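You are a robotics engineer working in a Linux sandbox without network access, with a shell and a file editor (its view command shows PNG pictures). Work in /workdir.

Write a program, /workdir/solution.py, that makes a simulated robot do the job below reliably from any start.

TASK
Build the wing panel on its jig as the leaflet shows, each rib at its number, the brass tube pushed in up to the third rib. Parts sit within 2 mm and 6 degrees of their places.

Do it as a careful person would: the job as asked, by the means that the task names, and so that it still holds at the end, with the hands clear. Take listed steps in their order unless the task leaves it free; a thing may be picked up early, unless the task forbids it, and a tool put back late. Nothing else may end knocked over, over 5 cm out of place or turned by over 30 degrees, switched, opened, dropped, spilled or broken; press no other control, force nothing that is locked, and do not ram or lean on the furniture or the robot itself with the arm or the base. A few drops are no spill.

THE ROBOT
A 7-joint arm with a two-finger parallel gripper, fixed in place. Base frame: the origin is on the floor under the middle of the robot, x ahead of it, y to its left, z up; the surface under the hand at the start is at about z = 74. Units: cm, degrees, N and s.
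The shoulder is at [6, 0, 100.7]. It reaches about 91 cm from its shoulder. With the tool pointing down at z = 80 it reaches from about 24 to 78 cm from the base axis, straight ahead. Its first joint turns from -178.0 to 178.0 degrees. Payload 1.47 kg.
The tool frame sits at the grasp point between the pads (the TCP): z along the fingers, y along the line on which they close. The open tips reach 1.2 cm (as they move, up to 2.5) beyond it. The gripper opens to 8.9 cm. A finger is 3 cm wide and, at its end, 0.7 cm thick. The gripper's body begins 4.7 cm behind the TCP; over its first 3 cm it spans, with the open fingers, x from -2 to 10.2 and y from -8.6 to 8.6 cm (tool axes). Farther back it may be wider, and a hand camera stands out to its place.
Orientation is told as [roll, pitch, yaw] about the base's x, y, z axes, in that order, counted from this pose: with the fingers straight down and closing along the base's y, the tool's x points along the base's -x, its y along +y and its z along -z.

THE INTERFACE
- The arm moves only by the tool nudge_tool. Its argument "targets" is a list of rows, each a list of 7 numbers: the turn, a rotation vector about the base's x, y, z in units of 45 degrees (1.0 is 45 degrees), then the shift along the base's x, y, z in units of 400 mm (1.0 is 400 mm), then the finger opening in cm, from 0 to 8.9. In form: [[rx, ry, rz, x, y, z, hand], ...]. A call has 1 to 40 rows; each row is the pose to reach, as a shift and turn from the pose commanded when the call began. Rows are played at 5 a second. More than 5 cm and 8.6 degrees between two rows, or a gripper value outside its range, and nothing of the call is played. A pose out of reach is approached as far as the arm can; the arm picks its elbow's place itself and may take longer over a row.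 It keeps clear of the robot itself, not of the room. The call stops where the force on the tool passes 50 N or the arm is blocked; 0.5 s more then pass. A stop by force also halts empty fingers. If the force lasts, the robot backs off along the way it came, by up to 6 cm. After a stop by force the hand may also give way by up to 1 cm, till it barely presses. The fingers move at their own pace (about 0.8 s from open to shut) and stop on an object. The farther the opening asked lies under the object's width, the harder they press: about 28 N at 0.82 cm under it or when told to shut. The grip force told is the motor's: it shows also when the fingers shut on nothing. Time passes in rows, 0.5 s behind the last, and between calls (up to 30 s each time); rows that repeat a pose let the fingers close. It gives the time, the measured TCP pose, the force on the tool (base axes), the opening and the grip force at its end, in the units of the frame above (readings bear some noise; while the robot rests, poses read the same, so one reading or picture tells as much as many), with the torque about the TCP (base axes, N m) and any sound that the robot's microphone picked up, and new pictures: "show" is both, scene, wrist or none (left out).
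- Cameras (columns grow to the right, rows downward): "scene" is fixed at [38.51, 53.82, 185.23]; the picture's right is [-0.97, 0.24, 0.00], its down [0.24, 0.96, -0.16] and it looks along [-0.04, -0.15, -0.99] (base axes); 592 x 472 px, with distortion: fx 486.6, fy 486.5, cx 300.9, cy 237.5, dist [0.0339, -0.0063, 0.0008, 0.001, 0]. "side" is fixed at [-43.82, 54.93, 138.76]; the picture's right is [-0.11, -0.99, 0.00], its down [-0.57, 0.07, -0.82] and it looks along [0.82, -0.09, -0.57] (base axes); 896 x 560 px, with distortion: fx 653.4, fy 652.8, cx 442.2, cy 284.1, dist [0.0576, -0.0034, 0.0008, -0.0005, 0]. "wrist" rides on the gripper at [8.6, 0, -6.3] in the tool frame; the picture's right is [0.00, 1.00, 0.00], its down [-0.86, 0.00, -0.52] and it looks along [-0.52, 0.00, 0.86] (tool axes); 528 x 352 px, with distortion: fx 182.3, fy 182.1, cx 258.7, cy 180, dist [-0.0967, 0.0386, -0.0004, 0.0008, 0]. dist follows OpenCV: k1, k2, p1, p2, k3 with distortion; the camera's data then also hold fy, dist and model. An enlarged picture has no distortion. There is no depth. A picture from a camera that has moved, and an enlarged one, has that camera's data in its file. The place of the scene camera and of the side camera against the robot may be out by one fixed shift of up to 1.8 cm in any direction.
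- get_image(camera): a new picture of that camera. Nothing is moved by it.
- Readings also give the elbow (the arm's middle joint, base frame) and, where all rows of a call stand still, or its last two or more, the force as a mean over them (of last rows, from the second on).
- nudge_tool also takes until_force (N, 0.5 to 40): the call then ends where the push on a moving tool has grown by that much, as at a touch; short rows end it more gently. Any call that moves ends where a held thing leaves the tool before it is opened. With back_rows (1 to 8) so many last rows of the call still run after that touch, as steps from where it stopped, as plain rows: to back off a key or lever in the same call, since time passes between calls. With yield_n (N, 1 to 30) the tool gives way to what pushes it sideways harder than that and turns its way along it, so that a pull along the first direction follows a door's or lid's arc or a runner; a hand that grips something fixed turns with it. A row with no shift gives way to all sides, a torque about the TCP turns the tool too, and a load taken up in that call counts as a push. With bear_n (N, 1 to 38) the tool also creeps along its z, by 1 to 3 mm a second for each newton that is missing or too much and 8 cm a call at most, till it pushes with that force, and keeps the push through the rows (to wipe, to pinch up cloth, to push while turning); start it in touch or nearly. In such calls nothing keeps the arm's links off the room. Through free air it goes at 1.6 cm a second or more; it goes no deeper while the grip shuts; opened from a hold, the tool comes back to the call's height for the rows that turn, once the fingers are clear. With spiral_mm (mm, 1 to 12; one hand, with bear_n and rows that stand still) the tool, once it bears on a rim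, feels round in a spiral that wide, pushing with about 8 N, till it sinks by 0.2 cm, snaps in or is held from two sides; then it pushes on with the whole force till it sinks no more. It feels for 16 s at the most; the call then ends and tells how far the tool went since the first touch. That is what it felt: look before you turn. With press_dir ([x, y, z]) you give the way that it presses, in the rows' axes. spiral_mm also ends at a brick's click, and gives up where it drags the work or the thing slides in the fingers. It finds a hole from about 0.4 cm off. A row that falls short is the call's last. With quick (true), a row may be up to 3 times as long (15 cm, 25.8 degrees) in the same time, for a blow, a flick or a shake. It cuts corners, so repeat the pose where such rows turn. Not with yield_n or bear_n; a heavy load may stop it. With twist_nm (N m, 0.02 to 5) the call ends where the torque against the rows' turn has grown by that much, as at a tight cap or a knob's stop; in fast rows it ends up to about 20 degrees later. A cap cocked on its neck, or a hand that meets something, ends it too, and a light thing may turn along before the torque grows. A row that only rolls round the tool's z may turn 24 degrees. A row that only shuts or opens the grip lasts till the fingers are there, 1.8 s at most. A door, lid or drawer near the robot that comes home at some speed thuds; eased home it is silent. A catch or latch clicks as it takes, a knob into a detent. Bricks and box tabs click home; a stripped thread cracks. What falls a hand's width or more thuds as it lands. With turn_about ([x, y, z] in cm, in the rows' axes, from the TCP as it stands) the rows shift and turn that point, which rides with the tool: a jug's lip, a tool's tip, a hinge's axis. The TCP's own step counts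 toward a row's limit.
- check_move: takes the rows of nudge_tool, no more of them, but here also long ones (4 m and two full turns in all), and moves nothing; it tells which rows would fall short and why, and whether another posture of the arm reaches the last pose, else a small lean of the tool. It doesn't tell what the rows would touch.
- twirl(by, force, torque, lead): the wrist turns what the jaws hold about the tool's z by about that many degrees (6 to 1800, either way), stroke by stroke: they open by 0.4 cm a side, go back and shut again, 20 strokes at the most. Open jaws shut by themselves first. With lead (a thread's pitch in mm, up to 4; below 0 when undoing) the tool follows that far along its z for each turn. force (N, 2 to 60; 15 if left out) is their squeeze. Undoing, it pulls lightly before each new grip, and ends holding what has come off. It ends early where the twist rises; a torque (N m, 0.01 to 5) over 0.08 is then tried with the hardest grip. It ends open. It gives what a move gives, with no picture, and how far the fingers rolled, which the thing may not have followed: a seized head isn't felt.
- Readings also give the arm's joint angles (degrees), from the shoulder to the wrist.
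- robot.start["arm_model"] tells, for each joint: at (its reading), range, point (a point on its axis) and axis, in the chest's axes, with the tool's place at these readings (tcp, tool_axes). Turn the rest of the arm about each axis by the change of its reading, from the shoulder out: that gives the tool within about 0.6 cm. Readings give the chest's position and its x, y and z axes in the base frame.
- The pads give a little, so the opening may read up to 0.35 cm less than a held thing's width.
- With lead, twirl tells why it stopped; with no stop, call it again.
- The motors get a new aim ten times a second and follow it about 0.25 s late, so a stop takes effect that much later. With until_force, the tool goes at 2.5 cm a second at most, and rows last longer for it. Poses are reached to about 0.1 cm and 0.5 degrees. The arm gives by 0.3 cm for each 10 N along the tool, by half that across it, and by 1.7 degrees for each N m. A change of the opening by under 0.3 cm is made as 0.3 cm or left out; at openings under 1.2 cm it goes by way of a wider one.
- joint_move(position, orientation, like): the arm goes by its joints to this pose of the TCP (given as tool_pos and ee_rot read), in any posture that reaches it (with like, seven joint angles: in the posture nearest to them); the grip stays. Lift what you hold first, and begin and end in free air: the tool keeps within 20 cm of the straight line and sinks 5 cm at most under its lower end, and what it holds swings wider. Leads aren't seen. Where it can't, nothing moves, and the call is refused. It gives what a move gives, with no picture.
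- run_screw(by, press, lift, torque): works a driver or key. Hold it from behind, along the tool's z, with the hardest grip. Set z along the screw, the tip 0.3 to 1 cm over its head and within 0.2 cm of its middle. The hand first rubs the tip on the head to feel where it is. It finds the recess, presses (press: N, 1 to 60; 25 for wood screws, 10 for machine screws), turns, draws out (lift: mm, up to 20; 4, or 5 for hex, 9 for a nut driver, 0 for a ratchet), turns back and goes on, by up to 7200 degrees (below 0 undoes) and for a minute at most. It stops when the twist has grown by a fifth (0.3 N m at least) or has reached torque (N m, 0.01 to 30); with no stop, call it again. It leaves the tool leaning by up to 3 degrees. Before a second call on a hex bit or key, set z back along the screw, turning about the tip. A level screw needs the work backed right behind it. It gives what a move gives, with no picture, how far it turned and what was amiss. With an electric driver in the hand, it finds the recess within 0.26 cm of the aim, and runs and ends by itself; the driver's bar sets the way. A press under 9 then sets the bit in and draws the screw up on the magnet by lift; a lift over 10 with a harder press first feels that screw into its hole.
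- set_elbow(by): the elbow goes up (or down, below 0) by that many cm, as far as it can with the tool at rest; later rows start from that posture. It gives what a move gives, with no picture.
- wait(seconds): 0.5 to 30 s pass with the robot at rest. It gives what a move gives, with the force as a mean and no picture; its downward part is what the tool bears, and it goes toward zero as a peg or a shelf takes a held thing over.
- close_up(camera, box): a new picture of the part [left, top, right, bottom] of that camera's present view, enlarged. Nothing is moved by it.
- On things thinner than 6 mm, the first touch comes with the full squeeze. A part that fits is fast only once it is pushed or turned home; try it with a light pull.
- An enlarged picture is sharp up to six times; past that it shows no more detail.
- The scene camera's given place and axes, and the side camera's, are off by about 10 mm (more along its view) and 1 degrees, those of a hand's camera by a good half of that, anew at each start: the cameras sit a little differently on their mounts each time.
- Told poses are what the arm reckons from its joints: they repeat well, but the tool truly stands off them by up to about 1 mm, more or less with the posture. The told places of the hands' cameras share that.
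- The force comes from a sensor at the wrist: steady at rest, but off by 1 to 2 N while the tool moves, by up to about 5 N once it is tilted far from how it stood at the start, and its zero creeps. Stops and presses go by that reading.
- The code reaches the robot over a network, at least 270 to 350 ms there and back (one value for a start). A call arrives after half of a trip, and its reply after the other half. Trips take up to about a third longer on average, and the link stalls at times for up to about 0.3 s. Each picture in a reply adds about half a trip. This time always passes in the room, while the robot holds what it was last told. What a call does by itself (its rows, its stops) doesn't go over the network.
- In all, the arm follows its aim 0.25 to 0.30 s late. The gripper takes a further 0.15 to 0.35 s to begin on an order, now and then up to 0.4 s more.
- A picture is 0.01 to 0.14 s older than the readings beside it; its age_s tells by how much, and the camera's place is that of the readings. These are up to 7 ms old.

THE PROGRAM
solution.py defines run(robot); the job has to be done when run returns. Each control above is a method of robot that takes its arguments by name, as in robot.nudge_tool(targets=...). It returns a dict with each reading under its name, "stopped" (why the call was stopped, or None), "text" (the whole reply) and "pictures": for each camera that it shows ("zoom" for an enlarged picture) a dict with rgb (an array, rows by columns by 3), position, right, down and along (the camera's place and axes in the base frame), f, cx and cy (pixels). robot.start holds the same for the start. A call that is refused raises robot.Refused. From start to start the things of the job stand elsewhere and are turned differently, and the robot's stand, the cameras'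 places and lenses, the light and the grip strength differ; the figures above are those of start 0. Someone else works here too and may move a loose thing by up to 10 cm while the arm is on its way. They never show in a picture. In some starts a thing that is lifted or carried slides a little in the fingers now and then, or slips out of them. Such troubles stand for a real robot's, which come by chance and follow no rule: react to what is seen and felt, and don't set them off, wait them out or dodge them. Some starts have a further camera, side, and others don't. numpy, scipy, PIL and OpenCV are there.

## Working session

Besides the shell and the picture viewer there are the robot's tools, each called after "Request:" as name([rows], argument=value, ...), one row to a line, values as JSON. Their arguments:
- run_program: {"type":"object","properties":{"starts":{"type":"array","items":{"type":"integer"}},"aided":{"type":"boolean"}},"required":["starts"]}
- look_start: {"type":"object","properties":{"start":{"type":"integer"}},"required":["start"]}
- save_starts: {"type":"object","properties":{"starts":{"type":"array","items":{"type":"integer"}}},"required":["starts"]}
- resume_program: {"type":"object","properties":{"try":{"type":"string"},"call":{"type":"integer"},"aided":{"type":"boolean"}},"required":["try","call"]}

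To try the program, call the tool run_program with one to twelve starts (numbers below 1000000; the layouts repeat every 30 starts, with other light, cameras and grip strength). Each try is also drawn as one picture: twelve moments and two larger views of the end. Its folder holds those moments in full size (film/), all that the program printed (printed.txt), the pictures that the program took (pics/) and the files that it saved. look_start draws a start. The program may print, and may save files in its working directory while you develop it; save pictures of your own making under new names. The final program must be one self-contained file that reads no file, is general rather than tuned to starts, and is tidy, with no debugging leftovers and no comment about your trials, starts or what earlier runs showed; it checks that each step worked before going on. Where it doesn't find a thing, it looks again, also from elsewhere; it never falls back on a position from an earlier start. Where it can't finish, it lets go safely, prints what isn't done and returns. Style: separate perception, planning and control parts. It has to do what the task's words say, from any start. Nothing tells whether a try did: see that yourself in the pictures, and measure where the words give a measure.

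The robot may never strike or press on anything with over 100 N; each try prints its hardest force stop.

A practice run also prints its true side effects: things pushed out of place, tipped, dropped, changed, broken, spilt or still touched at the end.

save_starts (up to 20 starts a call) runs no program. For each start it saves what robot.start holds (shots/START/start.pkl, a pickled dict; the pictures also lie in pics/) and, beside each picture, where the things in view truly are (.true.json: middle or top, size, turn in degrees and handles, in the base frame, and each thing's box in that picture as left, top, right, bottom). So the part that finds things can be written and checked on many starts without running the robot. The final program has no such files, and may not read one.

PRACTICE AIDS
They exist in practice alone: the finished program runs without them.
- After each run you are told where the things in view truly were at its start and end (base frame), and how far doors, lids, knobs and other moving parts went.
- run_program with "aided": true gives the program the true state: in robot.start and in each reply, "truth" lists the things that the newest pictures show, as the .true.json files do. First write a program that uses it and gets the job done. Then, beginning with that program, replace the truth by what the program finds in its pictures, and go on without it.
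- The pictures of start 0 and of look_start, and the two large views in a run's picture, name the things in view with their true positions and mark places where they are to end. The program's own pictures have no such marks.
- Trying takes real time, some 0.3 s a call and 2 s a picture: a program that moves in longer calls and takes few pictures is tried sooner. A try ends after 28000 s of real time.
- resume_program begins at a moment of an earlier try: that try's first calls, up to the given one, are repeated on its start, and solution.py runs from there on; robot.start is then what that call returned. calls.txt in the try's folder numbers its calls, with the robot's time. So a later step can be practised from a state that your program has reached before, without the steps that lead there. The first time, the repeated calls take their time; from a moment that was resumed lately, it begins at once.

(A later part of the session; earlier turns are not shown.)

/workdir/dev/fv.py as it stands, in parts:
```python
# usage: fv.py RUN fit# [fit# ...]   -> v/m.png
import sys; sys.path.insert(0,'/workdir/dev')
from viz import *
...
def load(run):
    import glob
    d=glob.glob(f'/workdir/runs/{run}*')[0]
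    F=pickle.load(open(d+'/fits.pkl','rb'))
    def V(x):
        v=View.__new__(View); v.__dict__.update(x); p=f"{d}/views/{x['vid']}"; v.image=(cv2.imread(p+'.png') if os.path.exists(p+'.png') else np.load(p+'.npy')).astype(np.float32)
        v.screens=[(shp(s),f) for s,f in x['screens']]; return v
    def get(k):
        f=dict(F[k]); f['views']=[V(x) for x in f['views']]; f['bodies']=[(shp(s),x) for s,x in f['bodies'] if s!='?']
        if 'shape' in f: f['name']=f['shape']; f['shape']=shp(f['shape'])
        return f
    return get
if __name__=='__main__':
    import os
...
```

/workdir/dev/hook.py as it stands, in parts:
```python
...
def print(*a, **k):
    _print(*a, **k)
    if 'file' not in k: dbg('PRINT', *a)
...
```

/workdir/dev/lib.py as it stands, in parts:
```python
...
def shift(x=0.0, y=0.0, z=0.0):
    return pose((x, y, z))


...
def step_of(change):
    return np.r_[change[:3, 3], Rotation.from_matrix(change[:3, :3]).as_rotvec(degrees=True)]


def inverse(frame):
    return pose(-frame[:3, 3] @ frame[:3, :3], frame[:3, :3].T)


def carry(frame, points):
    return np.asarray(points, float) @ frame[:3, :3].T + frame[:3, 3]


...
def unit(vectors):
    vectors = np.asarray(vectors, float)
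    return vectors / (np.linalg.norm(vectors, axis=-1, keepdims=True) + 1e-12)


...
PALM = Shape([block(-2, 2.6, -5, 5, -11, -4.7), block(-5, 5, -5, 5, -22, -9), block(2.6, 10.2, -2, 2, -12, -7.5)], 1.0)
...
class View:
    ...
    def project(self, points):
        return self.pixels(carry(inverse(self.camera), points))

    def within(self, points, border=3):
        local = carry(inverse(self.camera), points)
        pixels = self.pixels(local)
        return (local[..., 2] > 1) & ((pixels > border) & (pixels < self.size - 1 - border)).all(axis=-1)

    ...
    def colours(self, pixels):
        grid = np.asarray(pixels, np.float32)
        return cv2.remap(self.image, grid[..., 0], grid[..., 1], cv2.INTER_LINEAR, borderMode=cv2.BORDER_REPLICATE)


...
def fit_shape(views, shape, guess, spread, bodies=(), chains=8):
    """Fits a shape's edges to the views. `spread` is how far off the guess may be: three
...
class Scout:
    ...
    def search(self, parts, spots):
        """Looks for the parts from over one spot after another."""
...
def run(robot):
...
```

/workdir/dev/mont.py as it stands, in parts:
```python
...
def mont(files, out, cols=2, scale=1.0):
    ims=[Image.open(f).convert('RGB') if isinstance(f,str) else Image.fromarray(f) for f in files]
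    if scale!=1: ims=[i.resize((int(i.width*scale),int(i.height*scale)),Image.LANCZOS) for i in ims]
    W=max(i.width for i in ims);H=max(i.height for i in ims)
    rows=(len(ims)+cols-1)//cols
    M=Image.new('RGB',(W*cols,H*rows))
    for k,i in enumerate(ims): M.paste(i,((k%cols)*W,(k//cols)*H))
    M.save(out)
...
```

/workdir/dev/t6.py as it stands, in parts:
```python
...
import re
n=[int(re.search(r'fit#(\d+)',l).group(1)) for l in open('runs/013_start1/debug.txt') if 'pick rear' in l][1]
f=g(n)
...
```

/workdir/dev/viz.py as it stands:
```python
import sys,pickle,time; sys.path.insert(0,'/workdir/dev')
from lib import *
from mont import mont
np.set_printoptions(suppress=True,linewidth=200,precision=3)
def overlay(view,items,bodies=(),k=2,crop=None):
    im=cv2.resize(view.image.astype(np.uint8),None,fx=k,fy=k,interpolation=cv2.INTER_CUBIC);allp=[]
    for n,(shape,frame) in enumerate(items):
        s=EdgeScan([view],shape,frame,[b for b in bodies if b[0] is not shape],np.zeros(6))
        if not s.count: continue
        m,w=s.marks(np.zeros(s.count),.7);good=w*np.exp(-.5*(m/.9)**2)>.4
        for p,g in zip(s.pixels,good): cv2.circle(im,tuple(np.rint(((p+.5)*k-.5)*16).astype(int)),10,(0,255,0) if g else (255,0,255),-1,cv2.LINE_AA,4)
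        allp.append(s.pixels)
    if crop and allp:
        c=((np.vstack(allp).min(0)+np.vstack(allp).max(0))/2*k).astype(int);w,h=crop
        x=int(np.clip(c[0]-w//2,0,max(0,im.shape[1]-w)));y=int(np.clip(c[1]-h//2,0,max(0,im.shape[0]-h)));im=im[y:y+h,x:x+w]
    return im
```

View /workdir/v/m.png

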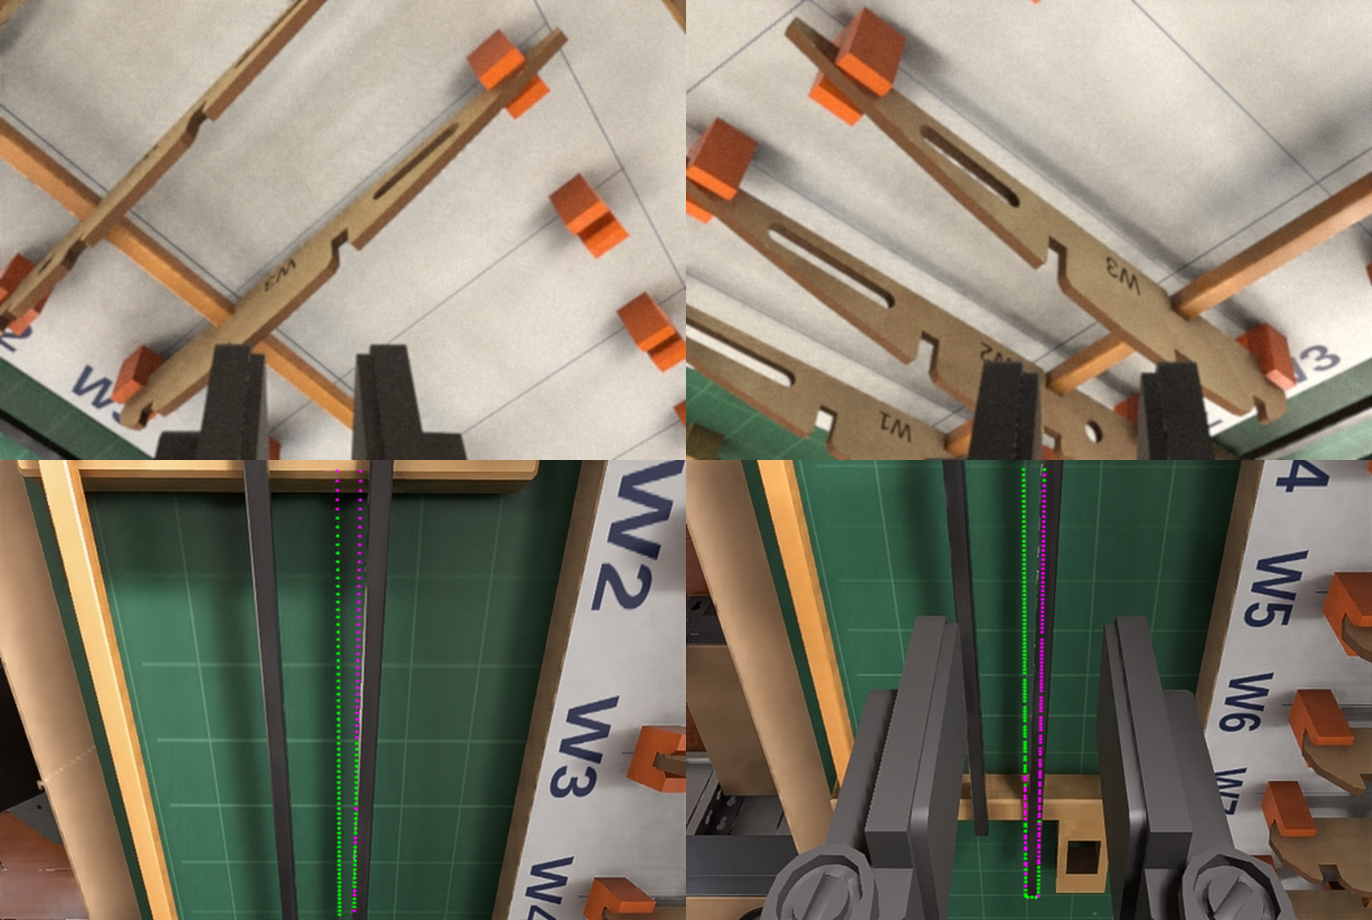

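```bash
cd /workdir && ls -la --time-style=full-iso runs/013_start*/cp_{cal,0,1,2,3,4,5,6,7,8,9,10,11,12,13,14,end}.pkl runs/013_start*/film.png 2>/dev/null | awk '{print $7,$9}' | sort | sed 's/\.[0-9]* / /'; ls runs/013_start0/pics/*.png | wc -l; awk '{print $4}' runs/013_start0/calls.txt | sort | uniq -c; ls -la --time-style=full-iso runs/012_start0/cp_*.pkl | awk '{print $7,$9}' | sort| sed 's/\.[0-9]* / /'; du -sh runs; df -h . | tail -1
```

```text
00:00:00 runs/013_start0/film.png
00:00:00 runs/013_start1/film.png
07:15:27 runs/013_start1/cp_cal.pkl
07:15:29 runs/013_start0/cp_cal.pkl
07:16:48 runs/013_start1/cp_0.pkl
07:16:49 runs/013_start0/cp_0.pkl
07:18:02 runs/013_start0/cp_1.pkl
07:18:07 runs/013_start1/cp_1.pkl
07:19:11 runs/013_start0/cp_2.pkl
07:19:15 runs/013_start1/cp_2.pkl
07:20:10 runs/013_start1/cp_3.pkl
07:21:16 runs/013_start1/cp_4.pkl
07:22:27 runs/013_start1/cp_5.pkl
07:23:34 runs/013_start1/cp_6.pkl
07:25:06 runs/013_start1/cp_7.pkl
07:26:39 runs/013_start1/cp_8.pkl
07:27:50 runs/013_start0/cp_3.pkl
07:27:57 runs/013_start1/cp_9.pkl
07:30:04 runs/013_start0/cp_4.pkl
07:30:38 runs/013_start1/cp_end.pkl
07:32:02 runs/013_start0/cp_5.pkl
07:33:23 runs/013_start0/cp_6.pkl
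07:34:55 runs/013_start0/cp_7.pkl
07:36:34 runs/013_start0/cp_8.pkl
07:38:30 runs/013_start0/cp_9.pkl
07:40:45 runs/013_start0/cp_10.pkl
07:44:03 runs/013_start0/cp_11.pkl
07:45:33 runs/013_start0/cp_12.pkl
07:47:03 runs/013_start0/cp_13.pkl
07:48:32 runs/013_start0/cp_14.pkl
07:51:37 runs/013_start0/cp_end.pkl
233
     19 check_move
    168 close_up
     62 get_image
    524 nudge_tool
06:39:13 runs/012_start0/cp_cal.pkl
06:40:35 runs/012_start0/cp_0.pkl
06:41:54 runs/012_start0/cp_1.pkl
06:43:11 runs/012_start0/cp_2.pkl
06:49:01 runs/012_start0/cp_t264.pkl
06:53:15 runs/012_start0/cp_t346.pkl
06:56:58 runs/012_start0/cp_t427.pkl
06:57:31 runs/012_start0/cp_t437.pkl
07:03:16 runs/012_start0/cp_t531.pkl
07:04:22 runs/012_start0/cp_end.pkl
679M	runs
/dev/vda        252G  2.1G   80G   3% /
```

```bash
cd /workdir
cat > dev/t7.py <<'E'
import sys; sys.path.insert(0,'/workdir/dev')
from fv import *
import re
def cases(run,what='_mh rib'):
    import glob
    L=open(glob.glob(f'/workdir/runs/{run}*')[0]+'/debug.txt').read().split('\n'); out=[]
    for k,l in enumerate(L):
        if what in l:
            out.append((int(re.search(r'fit#(\d+)',l).group(1)), re.sub(' +',' ',L[k+1].split('hand')[-1][:38]) if 'TRUTH' in L[k+1] else ''))
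    return out
if __name__=='__main__':
    ims=[]
    for r,idx in (('013_start0',(0,1,-5,-1)),('013_start1',(0,2,3,7))):
        g=load(r); C=cases(r)
        for i in idx:
            f=g(C[i][0]); sh=f['shape']
            # unrolled strip along the crest
            y=np.arange(sh.most[1]+1,-5.6,-.02); x=np.arange(-.6,.6,.02)
            top=np.interp(y,[-4.6,-4,-3.3,-2.4,0,.3*sh.most[1],.6*sh.most[1],sh.most[1]],[1.2,1.69,2.03,2.26,2.4,2.15,1.57,.4])
            P=carry(f['guess'],np.dstack([np.tile(x,(len(y),1)),np.tile(y[:,None],(1,len(x))),np.tile(top[:,None],(1,len(x)))]))
            v0,v1=f['views']; w=v1.within(P)
            im=np.where(w[...,None],v1.colours(v1.project(P)),v0.colours(v0.project(P)))
            im=(255*(im/255)**.6).astype(np.uint8)
            for yy in (sh.most[1],4.47,3.93,.32,-.32,-2.83,-3.37): im[int((y[0]-yy)/.02),:8]=(255,0,0)
            ims.append(np.vstack([np.zeros((960-len(im),60,3),np.uint8),im]))
    mont([cv2.resize(i,None,fx=2,fy=1) for i in ims],'v/m.png',8)
E
python3 dev/t7.py
```

```text
(no output)
```

View /workdir/v/m.png

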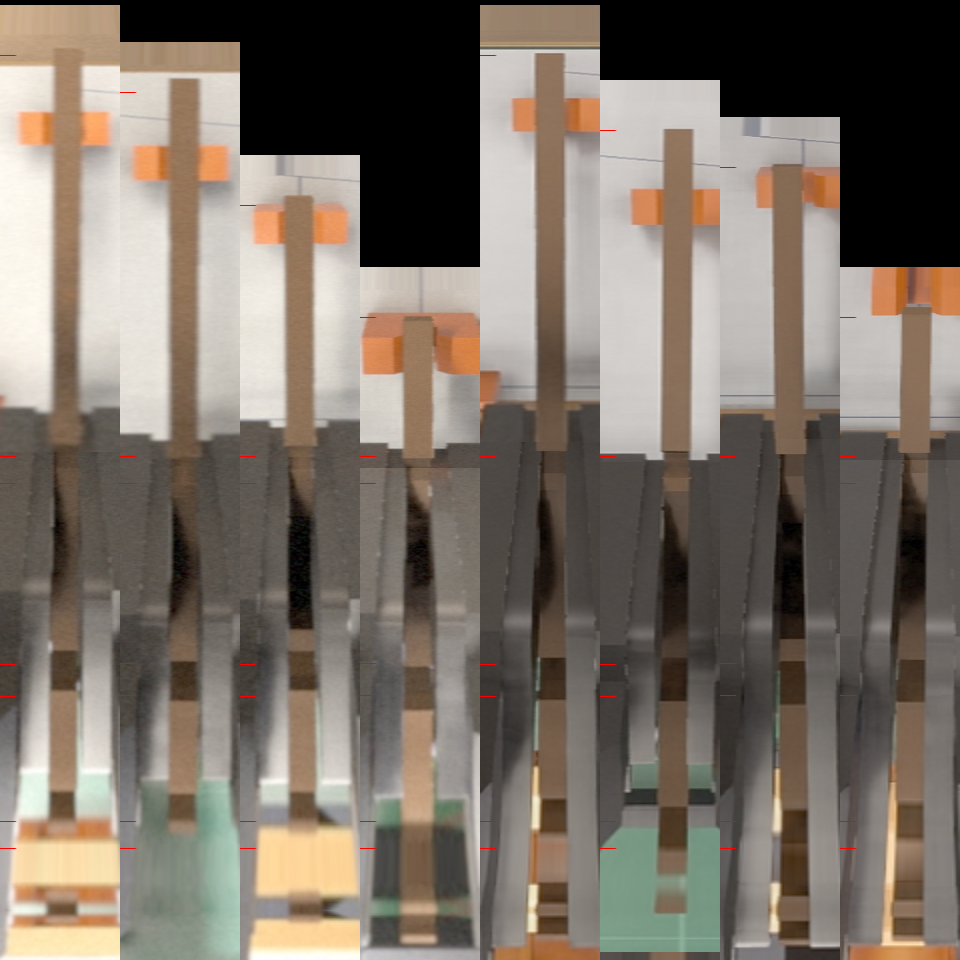

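```bash
cd /workdir && cat > dev/t8.py <<'E'
import sys,copy; sys.path.insert(0,'/workdir/dev')
from t7 import *
def cross(sh):
    c=copy.copy(sh); c.seam=sh.seam|(np.abs(unit(sh.strides)[:,0])<.9); return c
def fit_hold(views,sh,g,k=1):
    for v in views: v.screens=[b for b in v.screens if b[0] is PALM]
    a=fit_shape(views,sh,g,(.08,0,0,0,.3,.3)).pose
    c=cross(sh); piv=shift(0,2.7,1.3)
    near=fit_shape(views,c,a,(0,.15,.08,.3,0,0))
    far=fit_shape(views,c,a,(0,.3,.3,3,0,0),chains=20)
    return a,near,far
if __name__=='__main__':
  for r in ('013_start0','013_start1','012'):
    g=load(r); C=cases(r) if r!='012' else [(21,''),(28,''),(36,''),(44,'')]
    for n,t in (C[:3]+C[15:] if r=='013_start0' else C):
        f=g(n); sh=f['shape']; mid=shift(*(sh.least+sh.most)/2)
        a,near,far=fit_hold(f['views'],sh,f['guess'])
        d=lambda p:step_of(inverse(f['guess']@mid)@p@mid)[1:4].round(2)
        print(f['name'][4:],t.ljust(38),d(near.pose),'%.2f'%near.match,near.count,d(far.pose),'%.2f'%far.match)
E
python3 dev/t8.py
```

```text
W1  [ 0.07 0.23 -0.06] tilt 1 yaw -45.0   [ 0.15 -0.04  0.02] 0.57 18 [ 0.21 -0.06 -1.02] 0.57
W2  [-0. 0.11 0.23] tilt 3 yaw -45.0      [ 0.28 -0.01  0.02] 0.53 16 [0.16 0.21 1.83] 0.61
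W2  [0.01 0.1 0. ] tilt 3 yaw -45.0 ft    [ 0.11 -0.03  0.03] 0.45 16 [ 0.05 -0.03  1.52] 0.65
W2  [0.01 0.09 0.03] tilt 3 yaw -45.0 ft  [ 0.11 -0.02  0.03] 0.48 16 [ 0.04 -0.02  1.7 ] 0.61
W2  [ 0.07 0.23 -0.21] tilt 1 yaw -45.0   [ 0.15 -0.    0.02] 0.46 18 [ 0.18 -0.23 -0.11] 0.62
W2  [-0.02 -0.04 0.01] tilt 0 yaw -45.0   [-0.07 -0.01 -0.01] 0.56 18 [-0.03 -0.04 -1.12] 0.68
W3  [ 0.03 0.21 -0.03] tilt 0 yaw -45.0   [ 0.12 -0.02 -0.01] 0.70 16 [0.15 0.02 0.27] 0.70
W3  [0. 0.19 0.04] tilt 1 yaw -44.0 ft    [ 0.13 -0.    0.06] 0.64 16 [ 0.12 -0.01  0.35] 0.68
W3  [0.02 0.18 0.07] tilt 1 yaw -45.0 ft  [ 0.14 -0.    0.04] 0.62 16 [ 0.18 -0.05 -0.28] 0.63
W3  [0.01 0.17 0.04] tilt 0 yaw -44.0 ft  [ 0.14 -0.    0.05] 0.61 16 [0.3  0.24 0.99] 0.60
W4  [0.05 0.2 0.04] tilt 0 yaw -45.0 ft   [ 0.17 -0.05  0.03] 0.49 22 [ 0.18 -0.06 -0.47] 0.56
W4  [-0.01 0.21 0.02] tilt 0 yaw -45.0    [ 0.18 -0.04  0.02] 0.54 22 [ 0.2  -0.08 -1.1 ] 0.55
W4  [ 0.08 0.21 -0.06] tilt 1 yaw -45.0   [ 0.17 -0.06  0.01] 0.52 22 [ 0.19 -0.08 -1.12] 0.55
W5  [0.04 0.28 0.04] tilt 0 yaw -45.0 ft  [ 0.15 -0.04 -0.01] 0.51 22 [ 0.2  -0.16 -4.08] 0.48
W6  [-0.01 0.26 -0.06] tilt 0 yaw -45.0   [ 0.25  0.01 -0.05] 0.59 18 [ 0.25  0.01 -0.37] 0.74
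W7  [0. 0.25 0.02] tilt 0 yaw -45.0 ft    [ 0.15 -0.01 -0.01] 0.50 18 [ 0.28  0.09 -0.06] 0.54
W8  [ 0.05 0.25 -0.1 ] tilt 0 yaw -45.0   [ 0.13 -0.07  0.02] 0.56 18 [0.33 0.04 0.29] 0.62
W8  [ 0.02 -0.03 0.02] tilt 0 yaw -45.0   [-0.06  0.04  0.03] 0.53 18 [-0.05  0.05 -0.79] 0.64
W1  [0.09 0.12 0.11] tilt 0 yaw -45.0 ft  [0.11 0.03 0.01] 0.50 18 [ 0.19  0.04 -0.45] 0.67
W2  [0.17 0.07 0.12] tilt 0 yaw -45.0 ft  [ 0.03  0.01 -0.01] 0.49 16 [ 0.06 -0.02 -0.89] 0.65
W3  [0.23 0.03 0.09] tilt 0 yaw -45.0 ft  [0.03 0.01 0.02] 0.51 16 [-0.01  0.    1.25] 0.63
W4  [0.07 0.05 0.08] tilt 0 yaw -45.0 ft  [ 0.07  0.04 -0.01] 0.38 22 [ 0.07  0.02 -0.81] 0.57
W5  [0.14 0.08 0.09] tilt 0 yaw -45.0 ft  [ 0.03  0.02 -0.01] 0.29 22 [ 0.01 -0.03 -1.42] 0.55
W6  [0.1 0.08 0.09] tilt 0 yaw -45.0 ft   [ 0.16 -0.   -0.03] 0.37 18 [ 0.17  0.04 -0.57] 0.61
W7  [ 0.17 -0.02 0.16] tilt 0 yaw -45.0   [-0.06  0.04 -0.01] 0.50 18 [-0.08  0.01 -1.78] 0.58
W8  [0.13 0.1 0.01] tilt 0 yaw -45.0 ft   [ 0.08  0.02 -0.02] 0.38 16 [ 0.05  0.   -1.1 ] 0.60
W1                                        [ 0.04 -0.01 -0.04] 0.43 18 [ 0.06 -0.04 -0.4 ] 0.66
W2                                        [ 0.13 -0.04 -0.02] 0.56 16 [0.27 0.06 0.02] 0.63
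W2                                        [ 0.06 -0.02  0.  ] 0.30 18 [-0.08 -0.12 -2.41] 0.40
W2                                        [-0.12  0.06 -0.01] 0.35 18 [ 0.44  0.35 -1.48] 0.56
```

```bash
cd /workdir && cat > dev/t9.py <<'E'
import sys,copy; sys.path.insert(0,'/workdir/dev')
from t8 import *
ims=[]
for r,idx in (('013_start0',(0,-3,-4)),('013_start1',(0,1,4,5,7))):
    g=load(r); C=cases(r)
    for i in idx:
        f=g(C[i][0]); sh=f['shape']
        a,near,far=fit_hold(f['views'],sh,f['guess'])
        v=f['views'][1]
        im=overlay(v,[(cross(sh),near.pose)],[],3)
        c=v.project(carry(near.pose,[(0,0,2.4)]))[0]*3
        x=int(c[0]); ims.append((255*(im[:,x-100:x+100]/255)**.6).astype(np.uint8))
mont(ims,'v/m.png',8)
E
python3 dev/t9.py
```

```text
(no output)
```

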